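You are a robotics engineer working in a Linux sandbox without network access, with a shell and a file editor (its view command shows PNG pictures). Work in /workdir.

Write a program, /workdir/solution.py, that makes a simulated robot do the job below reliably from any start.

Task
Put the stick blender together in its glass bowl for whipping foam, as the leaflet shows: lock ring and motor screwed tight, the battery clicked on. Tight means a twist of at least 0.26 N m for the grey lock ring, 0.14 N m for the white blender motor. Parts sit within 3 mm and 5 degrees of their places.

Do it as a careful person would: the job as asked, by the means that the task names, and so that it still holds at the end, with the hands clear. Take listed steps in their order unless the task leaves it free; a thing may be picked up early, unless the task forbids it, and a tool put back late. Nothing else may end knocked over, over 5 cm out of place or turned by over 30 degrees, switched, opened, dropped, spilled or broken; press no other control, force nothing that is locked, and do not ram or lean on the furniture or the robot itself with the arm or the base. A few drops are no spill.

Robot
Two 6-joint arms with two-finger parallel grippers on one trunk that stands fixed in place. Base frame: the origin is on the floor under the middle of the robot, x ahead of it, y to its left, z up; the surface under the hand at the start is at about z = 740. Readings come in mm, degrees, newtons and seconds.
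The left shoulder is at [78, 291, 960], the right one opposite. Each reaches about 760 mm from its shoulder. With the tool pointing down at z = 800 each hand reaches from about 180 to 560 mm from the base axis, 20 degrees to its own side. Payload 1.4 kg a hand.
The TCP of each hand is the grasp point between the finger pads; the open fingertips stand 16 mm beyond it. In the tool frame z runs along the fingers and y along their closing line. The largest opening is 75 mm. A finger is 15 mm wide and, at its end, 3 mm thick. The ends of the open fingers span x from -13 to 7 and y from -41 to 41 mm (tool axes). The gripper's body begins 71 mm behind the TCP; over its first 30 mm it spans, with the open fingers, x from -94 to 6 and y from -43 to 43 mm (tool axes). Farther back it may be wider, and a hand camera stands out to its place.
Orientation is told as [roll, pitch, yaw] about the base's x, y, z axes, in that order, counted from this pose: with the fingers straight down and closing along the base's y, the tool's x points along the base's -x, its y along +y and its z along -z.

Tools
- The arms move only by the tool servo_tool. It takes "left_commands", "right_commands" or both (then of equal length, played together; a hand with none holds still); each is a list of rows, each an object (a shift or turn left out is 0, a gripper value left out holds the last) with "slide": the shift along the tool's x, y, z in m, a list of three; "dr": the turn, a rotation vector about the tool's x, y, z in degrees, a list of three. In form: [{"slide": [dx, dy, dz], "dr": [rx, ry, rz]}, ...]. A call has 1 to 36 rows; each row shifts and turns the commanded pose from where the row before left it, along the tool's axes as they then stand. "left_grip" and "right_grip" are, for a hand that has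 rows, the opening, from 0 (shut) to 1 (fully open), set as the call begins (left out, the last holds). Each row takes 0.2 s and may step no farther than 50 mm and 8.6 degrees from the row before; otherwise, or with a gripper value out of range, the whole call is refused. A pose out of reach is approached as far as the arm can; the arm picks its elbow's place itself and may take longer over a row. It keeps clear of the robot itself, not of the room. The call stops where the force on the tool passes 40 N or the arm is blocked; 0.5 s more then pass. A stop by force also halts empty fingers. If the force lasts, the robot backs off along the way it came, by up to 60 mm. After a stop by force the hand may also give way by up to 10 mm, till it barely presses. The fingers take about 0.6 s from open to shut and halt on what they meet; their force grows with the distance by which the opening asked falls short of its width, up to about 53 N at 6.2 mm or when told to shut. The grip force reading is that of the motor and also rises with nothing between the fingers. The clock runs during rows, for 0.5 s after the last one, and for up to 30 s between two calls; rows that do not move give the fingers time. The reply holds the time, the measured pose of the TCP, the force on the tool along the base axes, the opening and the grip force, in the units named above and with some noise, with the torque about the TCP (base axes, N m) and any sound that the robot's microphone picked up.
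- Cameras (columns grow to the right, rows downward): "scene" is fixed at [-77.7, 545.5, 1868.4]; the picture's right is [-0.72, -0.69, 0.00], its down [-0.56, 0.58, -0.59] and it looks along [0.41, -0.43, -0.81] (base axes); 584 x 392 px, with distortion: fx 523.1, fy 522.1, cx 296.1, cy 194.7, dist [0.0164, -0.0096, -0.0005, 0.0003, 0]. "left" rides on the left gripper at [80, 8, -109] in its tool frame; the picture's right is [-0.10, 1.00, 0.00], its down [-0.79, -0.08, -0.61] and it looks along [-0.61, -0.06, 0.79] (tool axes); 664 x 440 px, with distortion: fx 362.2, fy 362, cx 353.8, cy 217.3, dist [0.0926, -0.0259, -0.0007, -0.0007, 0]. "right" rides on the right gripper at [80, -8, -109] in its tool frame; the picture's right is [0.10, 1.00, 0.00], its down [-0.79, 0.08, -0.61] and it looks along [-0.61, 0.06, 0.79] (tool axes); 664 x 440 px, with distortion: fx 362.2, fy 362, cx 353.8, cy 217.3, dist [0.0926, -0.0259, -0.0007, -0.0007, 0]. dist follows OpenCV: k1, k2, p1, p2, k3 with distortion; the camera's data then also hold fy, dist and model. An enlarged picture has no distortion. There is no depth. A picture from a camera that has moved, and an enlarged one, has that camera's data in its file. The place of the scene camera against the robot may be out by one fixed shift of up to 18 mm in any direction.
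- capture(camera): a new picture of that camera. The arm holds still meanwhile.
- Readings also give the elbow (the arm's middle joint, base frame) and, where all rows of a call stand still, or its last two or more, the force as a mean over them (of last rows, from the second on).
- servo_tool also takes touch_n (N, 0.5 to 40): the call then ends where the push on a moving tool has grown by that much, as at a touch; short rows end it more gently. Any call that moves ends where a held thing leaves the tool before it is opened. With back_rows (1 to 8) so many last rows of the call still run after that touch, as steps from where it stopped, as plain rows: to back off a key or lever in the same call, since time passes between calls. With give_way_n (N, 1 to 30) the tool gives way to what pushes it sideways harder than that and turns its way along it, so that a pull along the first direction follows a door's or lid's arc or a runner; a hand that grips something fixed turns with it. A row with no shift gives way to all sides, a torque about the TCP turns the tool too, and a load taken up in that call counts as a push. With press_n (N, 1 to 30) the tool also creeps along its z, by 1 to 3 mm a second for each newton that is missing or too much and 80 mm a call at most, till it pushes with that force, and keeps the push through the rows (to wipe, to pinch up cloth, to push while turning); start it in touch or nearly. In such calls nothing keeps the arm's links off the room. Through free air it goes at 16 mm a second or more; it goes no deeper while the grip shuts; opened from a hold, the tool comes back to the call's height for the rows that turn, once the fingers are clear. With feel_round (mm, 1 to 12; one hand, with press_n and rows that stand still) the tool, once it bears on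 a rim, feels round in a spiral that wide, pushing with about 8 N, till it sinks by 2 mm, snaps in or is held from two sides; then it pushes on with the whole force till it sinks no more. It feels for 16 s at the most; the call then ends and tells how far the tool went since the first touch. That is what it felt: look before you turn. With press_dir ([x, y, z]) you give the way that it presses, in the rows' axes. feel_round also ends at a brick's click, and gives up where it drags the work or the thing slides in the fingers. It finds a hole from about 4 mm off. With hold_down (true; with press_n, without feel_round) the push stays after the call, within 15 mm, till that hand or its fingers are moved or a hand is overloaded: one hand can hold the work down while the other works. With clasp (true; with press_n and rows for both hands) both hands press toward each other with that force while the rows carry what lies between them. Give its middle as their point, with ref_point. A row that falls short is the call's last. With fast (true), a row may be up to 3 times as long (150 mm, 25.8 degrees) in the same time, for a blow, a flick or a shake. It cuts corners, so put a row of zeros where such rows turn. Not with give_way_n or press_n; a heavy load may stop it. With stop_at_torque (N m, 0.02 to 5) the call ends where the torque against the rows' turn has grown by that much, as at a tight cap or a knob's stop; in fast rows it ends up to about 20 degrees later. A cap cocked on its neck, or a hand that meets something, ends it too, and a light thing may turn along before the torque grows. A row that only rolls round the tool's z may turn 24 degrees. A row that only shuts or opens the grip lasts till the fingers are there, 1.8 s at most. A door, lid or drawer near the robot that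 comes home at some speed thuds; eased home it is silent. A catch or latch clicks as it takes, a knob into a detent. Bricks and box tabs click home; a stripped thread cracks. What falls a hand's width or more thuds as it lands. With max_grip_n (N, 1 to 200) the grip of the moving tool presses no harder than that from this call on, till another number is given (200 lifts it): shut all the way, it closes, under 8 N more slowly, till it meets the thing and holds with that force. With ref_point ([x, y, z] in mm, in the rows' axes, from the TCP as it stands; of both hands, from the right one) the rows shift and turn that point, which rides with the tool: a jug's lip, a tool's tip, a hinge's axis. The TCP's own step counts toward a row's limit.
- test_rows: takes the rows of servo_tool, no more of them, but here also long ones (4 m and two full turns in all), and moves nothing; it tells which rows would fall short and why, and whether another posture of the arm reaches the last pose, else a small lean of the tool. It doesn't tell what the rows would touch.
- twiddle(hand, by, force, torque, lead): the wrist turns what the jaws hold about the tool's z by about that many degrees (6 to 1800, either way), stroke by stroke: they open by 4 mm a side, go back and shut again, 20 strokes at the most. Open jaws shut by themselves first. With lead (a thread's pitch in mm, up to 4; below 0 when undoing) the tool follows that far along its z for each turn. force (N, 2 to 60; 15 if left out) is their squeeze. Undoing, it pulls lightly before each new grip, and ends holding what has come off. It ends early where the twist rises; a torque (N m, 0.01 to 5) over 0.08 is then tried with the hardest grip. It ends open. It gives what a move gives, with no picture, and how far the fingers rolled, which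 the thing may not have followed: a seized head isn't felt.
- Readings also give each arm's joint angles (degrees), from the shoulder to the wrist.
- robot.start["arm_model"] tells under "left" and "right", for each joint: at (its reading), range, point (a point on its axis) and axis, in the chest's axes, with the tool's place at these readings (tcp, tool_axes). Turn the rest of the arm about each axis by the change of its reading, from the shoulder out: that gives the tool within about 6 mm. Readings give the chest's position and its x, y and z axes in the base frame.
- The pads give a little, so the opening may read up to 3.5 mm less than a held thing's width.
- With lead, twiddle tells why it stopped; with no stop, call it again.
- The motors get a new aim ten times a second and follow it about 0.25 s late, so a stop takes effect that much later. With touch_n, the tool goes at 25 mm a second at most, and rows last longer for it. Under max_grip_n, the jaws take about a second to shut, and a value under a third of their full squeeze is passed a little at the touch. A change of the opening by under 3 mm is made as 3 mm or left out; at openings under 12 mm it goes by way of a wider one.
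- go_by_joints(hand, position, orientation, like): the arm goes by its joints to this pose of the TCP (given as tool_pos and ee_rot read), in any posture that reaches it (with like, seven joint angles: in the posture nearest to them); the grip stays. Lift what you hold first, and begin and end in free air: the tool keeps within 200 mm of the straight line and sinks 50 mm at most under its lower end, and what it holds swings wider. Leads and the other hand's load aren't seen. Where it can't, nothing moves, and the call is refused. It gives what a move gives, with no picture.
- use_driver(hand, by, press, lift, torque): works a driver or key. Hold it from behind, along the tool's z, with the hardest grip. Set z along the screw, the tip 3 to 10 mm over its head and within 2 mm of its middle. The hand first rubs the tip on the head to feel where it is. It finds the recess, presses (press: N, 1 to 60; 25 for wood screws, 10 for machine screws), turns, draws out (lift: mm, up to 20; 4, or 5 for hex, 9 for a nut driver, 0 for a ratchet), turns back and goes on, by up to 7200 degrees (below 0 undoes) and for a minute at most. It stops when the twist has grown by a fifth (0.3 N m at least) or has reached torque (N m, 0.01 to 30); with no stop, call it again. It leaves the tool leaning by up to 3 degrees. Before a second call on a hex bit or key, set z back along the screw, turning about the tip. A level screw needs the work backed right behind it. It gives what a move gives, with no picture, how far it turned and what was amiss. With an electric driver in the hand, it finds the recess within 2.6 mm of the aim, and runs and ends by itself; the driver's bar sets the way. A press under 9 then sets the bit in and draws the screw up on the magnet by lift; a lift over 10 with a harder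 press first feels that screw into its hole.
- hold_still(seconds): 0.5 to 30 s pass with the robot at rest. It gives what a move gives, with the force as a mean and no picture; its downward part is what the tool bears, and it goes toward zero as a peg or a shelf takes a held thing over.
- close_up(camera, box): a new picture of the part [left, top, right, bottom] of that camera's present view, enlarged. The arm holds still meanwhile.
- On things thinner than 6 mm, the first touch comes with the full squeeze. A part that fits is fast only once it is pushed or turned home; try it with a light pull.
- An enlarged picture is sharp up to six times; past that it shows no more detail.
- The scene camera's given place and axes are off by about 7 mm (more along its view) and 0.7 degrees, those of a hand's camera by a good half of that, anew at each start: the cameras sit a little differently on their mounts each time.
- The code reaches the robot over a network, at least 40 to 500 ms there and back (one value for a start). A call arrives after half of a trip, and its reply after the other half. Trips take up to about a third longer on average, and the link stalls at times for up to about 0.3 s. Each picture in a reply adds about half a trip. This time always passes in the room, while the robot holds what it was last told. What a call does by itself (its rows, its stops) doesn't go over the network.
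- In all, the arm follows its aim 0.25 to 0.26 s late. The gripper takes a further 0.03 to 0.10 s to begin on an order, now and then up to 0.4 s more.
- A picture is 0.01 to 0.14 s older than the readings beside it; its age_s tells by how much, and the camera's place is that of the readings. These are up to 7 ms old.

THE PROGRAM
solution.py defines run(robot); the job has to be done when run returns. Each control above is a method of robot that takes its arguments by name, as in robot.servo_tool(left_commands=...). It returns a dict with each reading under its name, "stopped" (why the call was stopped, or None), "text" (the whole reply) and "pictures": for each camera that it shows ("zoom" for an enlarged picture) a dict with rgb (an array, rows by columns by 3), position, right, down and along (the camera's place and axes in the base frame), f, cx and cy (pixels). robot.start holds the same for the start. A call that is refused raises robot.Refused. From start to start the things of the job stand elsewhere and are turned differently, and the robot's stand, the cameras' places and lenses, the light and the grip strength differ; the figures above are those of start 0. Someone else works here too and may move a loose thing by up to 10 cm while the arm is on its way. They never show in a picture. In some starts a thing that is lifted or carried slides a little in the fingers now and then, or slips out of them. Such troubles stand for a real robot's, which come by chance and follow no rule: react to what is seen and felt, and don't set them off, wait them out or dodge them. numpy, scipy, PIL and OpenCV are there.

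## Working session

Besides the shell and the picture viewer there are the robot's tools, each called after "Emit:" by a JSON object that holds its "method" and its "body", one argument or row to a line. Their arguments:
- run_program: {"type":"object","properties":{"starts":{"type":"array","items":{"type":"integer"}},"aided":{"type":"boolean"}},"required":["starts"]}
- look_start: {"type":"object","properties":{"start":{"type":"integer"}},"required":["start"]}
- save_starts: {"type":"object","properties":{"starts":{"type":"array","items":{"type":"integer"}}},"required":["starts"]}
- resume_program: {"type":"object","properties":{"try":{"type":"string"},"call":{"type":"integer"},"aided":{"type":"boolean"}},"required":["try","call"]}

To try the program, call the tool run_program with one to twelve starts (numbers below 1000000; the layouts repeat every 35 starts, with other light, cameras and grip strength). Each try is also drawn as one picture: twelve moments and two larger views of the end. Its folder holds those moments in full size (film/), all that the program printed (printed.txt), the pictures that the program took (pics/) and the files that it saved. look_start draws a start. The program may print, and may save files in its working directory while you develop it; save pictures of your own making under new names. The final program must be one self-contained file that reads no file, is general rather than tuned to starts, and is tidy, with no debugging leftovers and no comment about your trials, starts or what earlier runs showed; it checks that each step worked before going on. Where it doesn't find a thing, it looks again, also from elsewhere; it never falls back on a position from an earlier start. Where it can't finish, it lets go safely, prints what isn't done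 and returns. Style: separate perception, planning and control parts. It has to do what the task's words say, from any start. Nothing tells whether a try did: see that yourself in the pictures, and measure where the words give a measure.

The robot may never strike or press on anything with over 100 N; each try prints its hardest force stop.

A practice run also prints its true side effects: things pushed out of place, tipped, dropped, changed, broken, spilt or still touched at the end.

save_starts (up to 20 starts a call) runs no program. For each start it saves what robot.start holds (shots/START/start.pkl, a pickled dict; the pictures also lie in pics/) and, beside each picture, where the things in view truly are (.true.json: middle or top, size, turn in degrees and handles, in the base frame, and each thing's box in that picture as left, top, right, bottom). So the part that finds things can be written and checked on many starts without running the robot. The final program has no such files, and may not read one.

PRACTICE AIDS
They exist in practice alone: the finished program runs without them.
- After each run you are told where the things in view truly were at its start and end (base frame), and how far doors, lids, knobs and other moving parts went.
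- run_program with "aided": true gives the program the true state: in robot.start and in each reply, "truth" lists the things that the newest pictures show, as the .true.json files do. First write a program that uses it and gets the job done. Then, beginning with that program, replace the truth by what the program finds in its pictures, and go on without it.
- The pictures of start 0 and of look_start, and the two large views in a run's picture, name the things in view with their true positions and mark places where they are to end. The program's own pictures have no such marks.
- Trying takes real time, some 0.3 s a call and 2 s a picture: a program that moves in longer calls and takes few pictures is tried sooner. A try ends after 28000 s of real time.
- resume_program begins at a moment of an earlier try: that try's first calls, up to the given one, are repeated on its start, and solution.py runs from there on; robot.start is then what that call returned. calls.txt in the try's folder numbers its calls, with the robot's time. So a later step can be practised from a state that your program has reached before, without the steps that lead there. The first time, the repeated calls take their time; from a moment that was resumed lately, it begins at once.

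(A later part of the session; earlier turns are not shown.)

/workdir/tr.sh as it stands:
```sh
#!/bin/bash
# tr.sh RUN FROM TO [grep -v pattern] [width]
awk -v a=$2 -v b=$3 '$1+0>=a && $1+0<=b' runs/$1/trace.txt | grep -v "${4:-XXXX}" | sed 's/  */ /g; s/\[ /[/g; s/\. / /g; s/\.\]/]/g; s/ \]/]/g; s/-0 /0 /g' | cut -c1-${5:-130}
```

```bash
cd /workdir; ./tr.sh 018_start19 256 345 "stops so far" 150 | cut -c1-150 | head -100
```

```text
256 STEP ring2
257 r park.travel 25 [241 -423 1011] miss [-0.6 -1.9 0 -0.2 -0.1 0.2] F [-1 1 -1] Mz 0.02 w 75.0
258 l run.experiment 4 [295 -39 855] miss [1 2.4 -5.5 0.5 0 0.1] F [0 0 17] Mz -0.04 w 57.9
259 l experiment.stroke 24 [294 -42 855] miss [-1.4 -2 -6.1 -0.2 0.4 0.6] F [0 -1 10] Mz 0.09 w 57.9
261 TRUE 70 bow [1 -1 785] y-138 t0; foo [2 -1 819] y-123 t0; lid [2 -1 828] y-159 t0; bus [3 -1 837] y100 t0; rin [2 -1 845] y38 t0;
262 l experiment.relax 1 [294 -43 858] miss [0.5 -1.1 1.9 -0.1 -0.1 -0.2] F [-1 3 -1] Mz 0.02 w 57.9
263 l experiment.grip 1 [295 -42 858] miss [1 -0.7 2 -0.1 -0.1 -0.2] F [-1 1 -0] Mz 0.05 w 75.0
264 l experiment.stroke 23 [296 -40 856] miss [1.2 -0.7 0.9 -0.3 -0.4 -0.1] F [2 -2 -0] Mz 0.00 w 75.0
265 l experiment.grip 1 [296 -40 857] miss [1 -0.9 1.1 -0.3 -0.5 0.1] F [2 -2 0] Mz -0.04 w 57.8
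266 l run.experiment 4 [297 -38 854] miss [2.3 0.8 -1.6 0.1 -0.5 0.3] F [1 -3 14] Mz -0.07 w 57.8
267 l experiment.stroke 24 [293 -42 852] miss [-0.9 0.1 -3.3 -0.1 0.3 0.5] F [1 -2 14] Mz 0.10 w 57.8
269 TRUE 69 bow [1 -1 785] y-138 t0; foo [2 0 819] y-123 t0; lid [2 0 828] y-159 t0; bus [2 0 837] y100 t0; rin [2 0 843] y-122 t0;
270 l experiment.relax 1 [294 -41 854] miss [0.8 0.2 1 -0.1 -0.3 0] F [0 -1 -1] Mz -0.01 w 57.8
271 l experiment.grip 1 [294 -41 855] miss [1.2 0.5 1.4 -0.1 -0.3 0] F [1 -2 -1] Mz -0.04 w 74.7
272 l experiment.stroke 23 [296 -41 854] miss [0.9 -1 0.5 0 -0.2 -0.1] F [0 -2 -1] Mz 0.01 w 74.7
273 l experiment.grip 1 [297 -40 854] miss [1.4 -0.9 0.7 0 -0.2 0.1] F [0 -1 -0] Mz -0.03 w 57.8
274 l run.experiment 4 [297 -38 851] miss [1 1.1 -2.2 0.4 -0.1 0.3] F [1 -3 16] Mz -0.11 w 57.8
275 l experiment.stroke 24 [294 -41 850] miss [0.9 0.4 -3.5 0.2 -0.3 0.9] F [-1 0 13] Mz 0.11 w 57.8
277 TRUE 68 bow [1 -1 785] y-138 t0; foo [2 0 819] y-124 t0; lid [2 -1 828] y-159 t0; bus [2 0 837] y100 t0; rin [2 -1 842] y79 t0;
278 l experiment.relax 1 [294 -42 853] miss [0.2 -1.1 1.7 0 -0.1 -0.2] F [-2 2 -1] Mz -0.03 w 57.8
279 l experiment.grip 1 [294 -42 853] miss [0.4 -0.9 2.1 0 -0.1 -0.2] F [-1 1 -1] Mz 0.01 w 74.7
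280 l experiment.stroke 23 [296 -40 852] miss [1.4 -0.8 0.7 -0.2 -0.2 0] F [2 -2 -1] Mz 0.01 w 74.7
281 l experiment.grip 1 [296 -41 852] miss [1.2 -1.3 0.7 -0.2 -0.2 0.2] F [2 -2 -0] Mz -0.04 w 57.9
282 l run.experiment 4 [295 -40 849] miss [0.4 0 -1.9 0.1 -0.2 0.5] F [2 -2 16] Mz -0.01 w 57.9
283 l experiment.stroke 24 [293 -41 847] miss [-0.7 0.3 -3.5 -0.1 0.1 0] F [0 -2 15] Mz 0.09 w 57.9
285 TRUE 68 bow [1 -1 785] y-139 t0; foo [2 0 819] y-124 t0; lid [1 -1 828] y-159 t0; bus [2 -1 837] y100 t0; rin [1 -1 841] y-81 t0;
286 l experiment.relax 1 [294 -41 849] miss [0.9 -0.2 0.7 0.1 -0.2 -0.2] F [-2 2 0] Mz -0.04 w 57.9
287 l experiment.grip 1 [295 -41 849] miss [1.3 0 0.9 0.1 -0.2 -0.1] F [-1 1 -0] Mz -0.01 w 74.9
288 l experiment.stroke 23 [297 -41 850] miss [2.2 -1.3 2.2 -0.5 -0.5 0] F [1 -2 -1] Mz 0.01 w 74.9
289 l experiment.grip 1 [297 -41 850] miss [1.7 -1 2.2 -0.3 -0.4 0] F [-1 1 0] Mz 0.00 w 57.8
290 l run.experiment 4 [297 -39 848] miss [1.8 0.9 -0.5 -0.1 -0.4 0.4] F [1 -3 18] Mz -0.07 w 57.8
291 l experiment.stroke 16 [295 -41 847] miss [-0.4 -0.2 -1.3 0.3 0.4 1] F [0 -1 20] Mz 0.06 w 57.8
293 TRUE -43 bow [1 -1 785] y-139 t0; foo [2 -1 819] y-124 t0; lid [2 -1 828] y-159 t0; bus [2 -1 837] y100 t0; rin [2 -1 840] y-120 t0;
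294 l experiment.stroke 16 [294 -42 847] miss [-0.5 -0.6 -1.8 0.1 0.2 0.3] F [-2 0 19] Mz 0.09 w 57.8
296 TRUE -6 bow [1 -1 785] y-139 t0; foo [1 -1 819] y-125 t0; lid [1 -1 828] y-159 t0; bus [2 -1 837] y99 t0; rin [1 -1 840] y-160 t0;
297 >> servo_tool stopped in row 5 (left hand): the torque grew by the amount asked; the commanded pose is now the measured one | stopped in row 5 (le
297 l experiment.stroke 16 [294 -42 848] miss [0 0 0 0 0 -0] F [0 0 6] Mz -0.22 w 57.8
299 TRUE 2 bow [1 -1 785] y-139 t0; foo [1 -1 819] y-125 t0; lid [1 -1 828] y-160 t0; bus [1 -1 837] y98 t0; rin [1 -1 840] y-169 t0;
299 STEP snug
300 l run.experiment 4 [295 -41 846] miss [0.7 0.8 -1.9 0.3 0.2 0.3] F [-1 2 18] Mz -0.10 w 57.8
301 l experiment.stroke 4 [293 -42 846] miss [-0.8 -0.1 -1.8 0.2 0.2 2.8] F [2 -3 21] Mz 0.23 w 57.8
303 TRUE 2.0 bow [1 -1 785] y-139 t0; foo [1 -1 819] y-125 t0; lid [1 -1 828] y-160 t0; bus [1 -1 837] y98 t0; rin [1 -1 840] y-169 t0;
304 l experiment.stroke 4 [293 -42 846] miss [-1.3 -0.2 -1.9 0.3 0.4 5.1] F [0 1 20] Mz 0.61 w 57.8
306 TRUE 2.6 bow [1 -1 785] y-139 t0; foo [1 -1 819] y-125 t0; lid [1 -1 828] y-161 t0; bus [1 -1 837] y98 t0; rin [1 -1 840] y-169 t0;
307 l experiment.stroke 4 [291 -42 846] miss [-2.8 0.1 -1.9 0.2 0.3 4.8] F [3 -3 22] Mz 0.54 w 57.8
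309 TRUE 5.4 bow [0 -1 785] y-140 t0; foo [0 0 819] y-126 t0; lid [0 0 828] y-164 t0; bus [0 0 837] y95 t0; rin [0 0 840] y-173 t0;
310 l experiment.stroke 4 [290 -42 847] miss [-3.4 -0.3 -1.7 0 0.1 5] F [3 -3 22] Mz 0.66 w 57.8
312 TRUE 7.9 bow [0 -2 785] y-141 t0; foo [0 -1 819] y-127 t0; lid [-1 -1 828] y-166 t0; bus [-1 -1 837] y92 t0; rin [-1 -1 840] y-175 t0;
313 l experiment.stroke 4 [291 -42 847] miss [-2.8 -0.5 -1.7 0.1 0.3 5.2] F [0 -1 18] Mz 0.57 w 57.8
315 TRUE 10.5 bow [0 -2 785] y-141 t0; foo [0 -1 819] y-127 t0; lid [-1 -1 828] y-169 t0; bus [-1 -1 837] y89 t0; rin [-1 -1 840] y-178 t0;
316 l experiment.stroke 4 [291 -43 846] miss [-3.1 -0.7 -1.7 0.1 0.3 5.6] F [1 -2 21] Mz 0.69 w 57.8
318 TRUE 12.8 bow [0 -2 785] y-141 t0; foo [0 -1 819] y-127 t0; lid [-1 -1 828] y-171 t0; bus [-1 -1 837] y87 t0; rin [-1 -1 840] y179 t0;
319 l experiment.stroke 4 [292 -43 847] miss [-1.9 -0.8 -1.7 0.3 0.3 4.6] F [-1 2 17] Mz 0.56 w 57.8
321 TRUE 16.5 bow [0 -2 785] y-142 t0; foo [0 -1 819] y-127 t0; lid [0 -1 828] y-175 t0; bus [0 -1 837] y83 t0; rin [0 -1 840] y175 t0;
322 l experiment.stroke 4 [292 -42 847] miss [-1.9 -0.3 -1.7 0.2 0.3 4.8] F [-1 -1 18] Mz 0.55 w 57.8
324 TRUE 19.1 bow [0 -2 785] y-142 t0; foo [0 -1 819] y-127 t0; lid [0 -1 828] y-178 t0; bus [0 -1 837] y80 t0; rin [0 -1 840] y172 t0;
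325 l experiment.stroke 4 [291 -42 847] miss [-2.3 -0.5 -1.5 -0.1 0.2 5.5] F [1 -4 20] Mz 0.67 w 57.8
327 TRUE 21.2 bow [0 -1 785] y-142 t0; foo [0 -1 819] y-128 t0; lid [-1 -1 828] y-180 t0; bus [0 -1 837] y78 t0; rin [-1 -1 840] y170 t0;
328 l experiment.stroke 4 [292 -42 847] miss [-1.6 -0.5 -1.5 0 0.2 4.9] F [0 -1 18] Mz 0.63 w 57.8
330 TRUE 24.5 bow [0 -1 785] y-142 t0; foo [0 -1 819] y-128 t0; lid [0 -1 828] y177 t0; bus [0 -1 837] y74 t0; rin [0 -1 840] y167 t0;
331 l experiment.stroke 4 [291 -42 847] miss [-2.2 -0.5 -1.6 0 0.2 5.4] F [0 -3 19] Mz 0.67 w 57.8
333 TRUE 26.7 bow [0 -1 785] y-142 t0; foo [0 -1 819] y-128 t0; lid [-1 -1 828] y175 t0; bus [0 -1 837] y72 t0; rin [-1 -1 840] y164 t0;
334 l experiment.stroke 4 [292 -42 846] miss [-1.6 -0.5 -1.7 -0.1 0.2 4.5] F [0 -2 19] Mz 0.45 w 57.8
336 TRUE 30.4 bow [0 -1 785] y-143 t0; foo [0 -1 819] y-129 t0; lid [0 0 828] y171 t0; bus [0 0 837] y68 t0; rin [0 0 840] y160 t0;
337 l experiment.stroke 4 [291 -43 846] miss [-2.6 -1.1 -1.9 -0.2 0.2 4.6] F [1 -2 19] Mz 0.54 w 57.8
339 TRUE 32.9 bow [0 -2 785] y-143 t0; foo [0 -1 819] y-129 t0; lid [-1 -1 828] y168 t0; bus [0 -1 837] y65 t0; rin [-1 -1 840] y157 t0;
340 l experiment.stroke 4 [291 -42 846] miss [-2.1 -0.3 -1.6 -0.1 0.3 5.5] F [0 -4 19] Mz 0.66 w 57.8
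342 TRUE 34.9 bow [0 -2 785] y-144 t0; foo [0 -1 819] y-129 t0; lid [0 -1 828] y166 t0; bus [0 -1 837] y63 t0; rin [0 -1 840] y155 t0;
342 STEP after
```

```bash
cd /workdir; ./tr.sh 022_start19 440 520 "stops so far" 150 | cut -c1-150 | sed 's/bow \[[^;]*; //; s/lid \[[^;]*; //; s/rin \[[^;]*; //; s/bus \[[^;]*; //; s/sta \[[^;]*; //' | head -80; ./tr.sh 023_start19 440 520 "stops so far" 150 | cut -c1-150 | sed 's/bow \[[^;]*; //; s/lid \[[^;]*; //; s/rin \[[^;]*; //; s/bus \[[^;]*; //; s/sta \[[^;]*; //' | head -50
```

```text
451 STEP motor2
452 l park.travel 30 [233 417 1011] miss [-13.1 -1.4 -0.6 0.2 0.3 1.4] F [0 0 -0] Mz 0.00 w 74.7
453 r run.experiment 4 [291 -41 966] miss [-2.8 -0.4 -4.5 -0.2 0.2 0.6] F [0 0 15] Mz 0.04 w 46.7
454 TRUE motor foot foo [-6 -2 819] y-131 t0; cou [-6 -2 885] y-147 t0; rin
455 r experiment.stroke 18 [292 -42 964] miss [-1.3 -0.5 -5.7 -0.7 0.6 1.3] F [0 0 17] Mz 0.06 w 46.7
456 TRUE motor foot -35 foo [-6 -2 819] y-131 t0; cou [-6 -2 885] y-147 t0;
457 r experiment.stroke 18 [292 -42 963] miss [-0.8 0.1 -6.3 0.2 0.2 0.7] F [3 2 14] Mz 0.02 w 46.7
458 TRUE motor foot 31 foo [-6 -2 819] y-132 t0; cou [-7 -2 885] y-147 t0; 
459 r experiment.relax 1 [290 -41 964] miss [-1.7 0.4 0.2 0 0.2 0.3] F [-1 -1 1] Mz 0.03 w 46.7
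460 r experiment.grip 1 [289 -43 964] miss [-2.6 -0.7 -0.6 -0.3 0.2 0.4] F [1 0 1] Mz -0.01 w 64.6
461 r experiment.stroke 22 [294 -43 963] miss [0.4 -1.2 -1 -0.2 -0.6 0.2] F [1 2 1] Mz 0.00 w 64.6
462 r experiment.grip 1 [293 -42 963] miss [-0.4 -0.5 -1 -0.1 -0.6 0.5] F [1 3 1] Mz -0.02 w 46.6
463 r run.experiment 4 [293 -43 961] miss [-0.9 -1.3 -3.8 -0.4 -0.1 0.4] F [-1 1 19] Mz -0.10 w 46.6
464 r experiment.stroke 18 [292 -44 960] miss [-1 -1.1 -4.6 -0.6 0.4 1.2] F [0 1 19] Mz 0.03 w 46.6
465 TRUE motor foot -36 foo [-6 -2 819] y-132 t0; cou [-6 -3 885] y-147 t0;
466 r experiment.stroke 18 [291 -42 959] miss [-0.8 -0.5 -5.3 0 0.2 0.6] F [3 1 17] Mz 0.03 w 46.6
467 TRUE motor foot 31 foo [-6 -2 819] y-132 t0; cou [-6 -2 885] y-148 t0; 
468 r experiment.relax 1 [290 -42 960] miss [-1.2 0.6 0.4 0 0 0.3] F [3 2 7] Mz -0.03 w 46.6
469 r experiment.grip 1 [289 -43 959] miss [-1.9 -1 -1.1 -0.2 0.3 0.1] F [2 1 2] Mz 0.00 w 64.6
470 r experiment.stroke 22 [296 -42 958] miss [0.8 -1.1 -2.1 -0.2 -0.5 0.6] F [1 0 0] Mz -0.01 w 64.6
471 r experiment.grip 1 [295 -42 958] miss [0.6 -0.9 -2.1 -0.2 -0.5 0.7] F [0 0 -0] Mz -0.04 w 47.0
472 r run.experiment 4 [294 -43 956] miss [-0.8 -1.2 -4.4 -0.3 0 0.7] F [0 0 15] Mz -0.04 w 47.0
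473 r experiment.stroke 18 [293 -44 955] miss [-0.4 -0.5 -4.9 -0.7 0.5 1.6] F [0 1 16] Mz 0.21 w 47.0
474 TRUE motor foot -37 foo [-6 -2 819] y-155 t0; cou [-6 -2 885] y-171 t0;
475 r experiment.stroke 18 [291 -43 955] miss [0.3 -0.2 -4.9 0.1 0 1.6] F [1 1 15] Mz 0.18 w 47.0
476 TRUE motor foot 29 foo [-7 -2 819] y135 t0; cou [-7 -2 885] y119 t0; ri
477 r experiment.relax 1 [290 -43 956] miss [-1.2 -0.4 0 0.2 0 0.1] F [4 3 8] Mz -0.01 w 47.0
478 r experiment.grip 1 [290 -43 955] miss [-1.5 -0.2 -1 -0.1 0.3 0.1] F [-1 -1 1] Mz 0.00 w 65.0
479 r experiment.stroke 22 [295 -42 954] miss [0.5 -0.5 -1.7 -0.5 -0.3 0.1] F [1 2 0] Mz -0.05 w 65.0
480 r experiment.grip 1 [295 -42 954] miss [0.2 -1.2 -1.9 -0.3 -0.3 0.4] F [0 1 1] Mz -0.01 w 47.0
481 r run.experiment 4 [293 -42 952] miss [-1.3 -1.3 -4 -0.5 0.1 0.5] F [0 0 13] Mz -0.07 w 47.0
482 >> servo_tool stopped in row 4 (right hand): the torque grew by the amount asked; the commanded pose is now the measured one | stopped in row 4 (r
482 r experiment.stroke 18 [295 -41 954] miss [0 0 0 0 0 -0] F [0 0 5] Mz -0.04 w 47.0
483 TRUE motor foot -96 foo [-6 -1 819] y122 t0; cou [-6 -1 885] y106 t0; r
484 r run.experiment 4 [294 -42 949] miss [-0.9 -0.8 -4.3 -0.7 0.6 0.2] F [-2 -1 23] Mz 0.08 w 47.0
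485 r experiment.stroke 4 [294 -41 949] miss [-0.4 -0.1 -4.9 -0.9 0.6 1.8] F [-2 -2 23] Mz 0.26 w 47.0
486 TRUE motor foot -94.4 foo [-6 0 819] y121 t0; cou [-5 0 885] y105 t0; r
487 r experiment.stroke 4 [295 -41 949] miss [0 0.4 -4.4 -0.9 0.6 1.7] F [-2 -2 23] Mz 0.21 w 47.0
488 TRUE motor foot -91.3 foo [-6 0 819] y120 t0; cou [-5 0 885] y104 t0; r
489 r experiment.stroke 4 [295 -41 949] miss [0 0.5 -4.9 -1 0.6 1.5] F [-2 -2 23] Mz 0.25 w 47.0
490 TRUE motor foot -88.1 foo [-6 0 819] y119 t0; cou [-5 0 885] y103 t0; r
491 r experiment.stroke 4 [295 -41 949] miss [-0.3 0.4 -4.5 -0.9 0.5 1.8] F [-2 -2 23] Mz 0.31 w 47.0
492 TRUE motor foot -85.4 foo [-6 0 819] y118 t0; cou [-5 0 885] y102 t0; r
493 r run.experiment 4 [294 -42 946] miss [-1.4 -0.4 -8.1 -1.5 1 1.3] F [-1 0 33] Mz 0.23 w 47.0
494 r experiment.stroke 4 [295 -42 946] miss [0 -0.1 -7.9 -1.8 1.2 1.9] F [-3 -2 30] Mz 0.31 w 47.0
495 TRUE motor foot -82.7 foo [-5 0 819] y115 t1; cou [-5 0 885] y99 t1; rin 
496 r experiment.stroke 4 [295 -42 946] miss [-0.3 -0.5 -8.1 -1.6 1 2.4] F [-3 -1 32] Mz 0.34 w 47.0
497 TRUE motor foot -80.2 foo [-5 0 819] y112 t1; cou [-5 0 885] y96 t1; rin 
498 r experiment.stroke 4 [295 -42 945] miss [-0.4 -0.2 -8.3 -1.6 0.9 2.7] F [-3 -1 32] Mz 0.34 w 47.0
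499 TRUE motor foot -77.6 foo [-5 1 819] y109 t0; cou [-5 0 885] y94 t0; rin 
500 r experiment.stroke 4 [294 -42 945] miss [-0.4 0.2 -8.4 -1.7 0.8 2.5] F [-3 -1 32] Mz 0.40 w 47.0
501 TRUE motor foot -74.4 foo [-5 1 819] y106 t0; cou [-4 0 885] y91 t0; rin 
502 r run.experiment 4 [296 -41 952] miss [0 0 0 0 0 -0] F [-2 2 42] Mz 0.04 w 47.0
503 r experiment.stroke 4 [297 -41 952] miss [0 0 0 0 0 -0] F [-2 3 14] Mz 0.05 w 47.0
504 TRUE motor foot -73.9 foo [-4 0 819] y106 t1; cou [-4 0 885] y90 t1; rin
505 r experiment.stroke 4 [297 -41 952] miss [0 0 0 0 0 -0] F [-1 2 16] Mz 0.10 w 47.0
506 TRUE motor foot -73.6 foo [-4 0 819] y105 t1; cou [-3 0 885] y90 t1; ri
507 r experiment.stroke 4 [298 -41 952] miss [0 0 0 0 0 -0] F [-2 2 12] Mz 0.09 w 47.0
508 TRUE motor foot -73.3 foo [-4 0 819] y105 t1; cou [-3 0 885] y89 t1; ri
509 r experiment.stroke 4 [298 -41 952] miss [0 0 0 0 0 -0] F [-2 3 15] Mz 0.05 w 47.2
510 TRUE motor foot -72.4 foo [-4 0 819] y104 t1; cou [-3 -1 885] y89 t1; r
511 r experiment.relax 1 [299 -41 952] miss [0.5 -0.1 -1 -0.4 -0.1 0.2] F [-4 0 14] Mz 0.09 w 47.2
512 r experiment.grip 1 [297 -44 944] miss [-1.4 -2.6 -8.8 -1.5 1 0] F [-1 0 4] Mz -0.01 w 70.2
513 r experiment.move 4 [302 -39 977] miss [5.1 5 -11.8 0.4 0 0.1] F [-1 -3 -2] Mz 0.00 w 70.2
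514 TRUE motor foot foo [-5 0 819] y104 t0; cou [-5 0 885] y89 t0; rin [-5 
514 STEP after
514 STEP battery
514 plan battery right (16, 6, 24, 47, 68, 0.0, 0.0) merit 30.9 [1 14 156 -31 0 1] 0.9s
516 r pick.travel 46 [352 -294 816] miss [-3.1 -1.4 -7.7 0.1 1.5 0.3] F [0 0 2] Mz -0.05 w 75.0
517 see r battery ok 0.85/1.00 moved [-0.1 -0.9 1.2] 1.1 err [5.5 -1.8 -0.9] tilt 16.6/17
517 plan battery right (16, 6, 24, 47, 68, 0.0, 0.0) merit 14.7 [2 13 156 -29 -2 1] 0.0s
518 r pick.move 4 [360 -295 791] miss [-3.2 -2.6 -7.1 -0.3 1.4 -0.1] F [-2 -1 2] Mz 0.03 w 68.0
519 see r battery ok 0.82/1.00 moved [0 0.5 0] 0.0 err [5.5 -1.3 -0.9] tilt 16.6/17
519 plan battery right (16, 6, 24, 47, 68, 0.0, 0.0) merit 15.0 [2 13 156 -29 -2 1] 0.0s
520 r reach.move 1 [361 -295 784] miss [-3.6 -2.5 -7.9 -0.4 1.6 0.2] F [-1 -1 2] Mz 0.04 w 68.0
```

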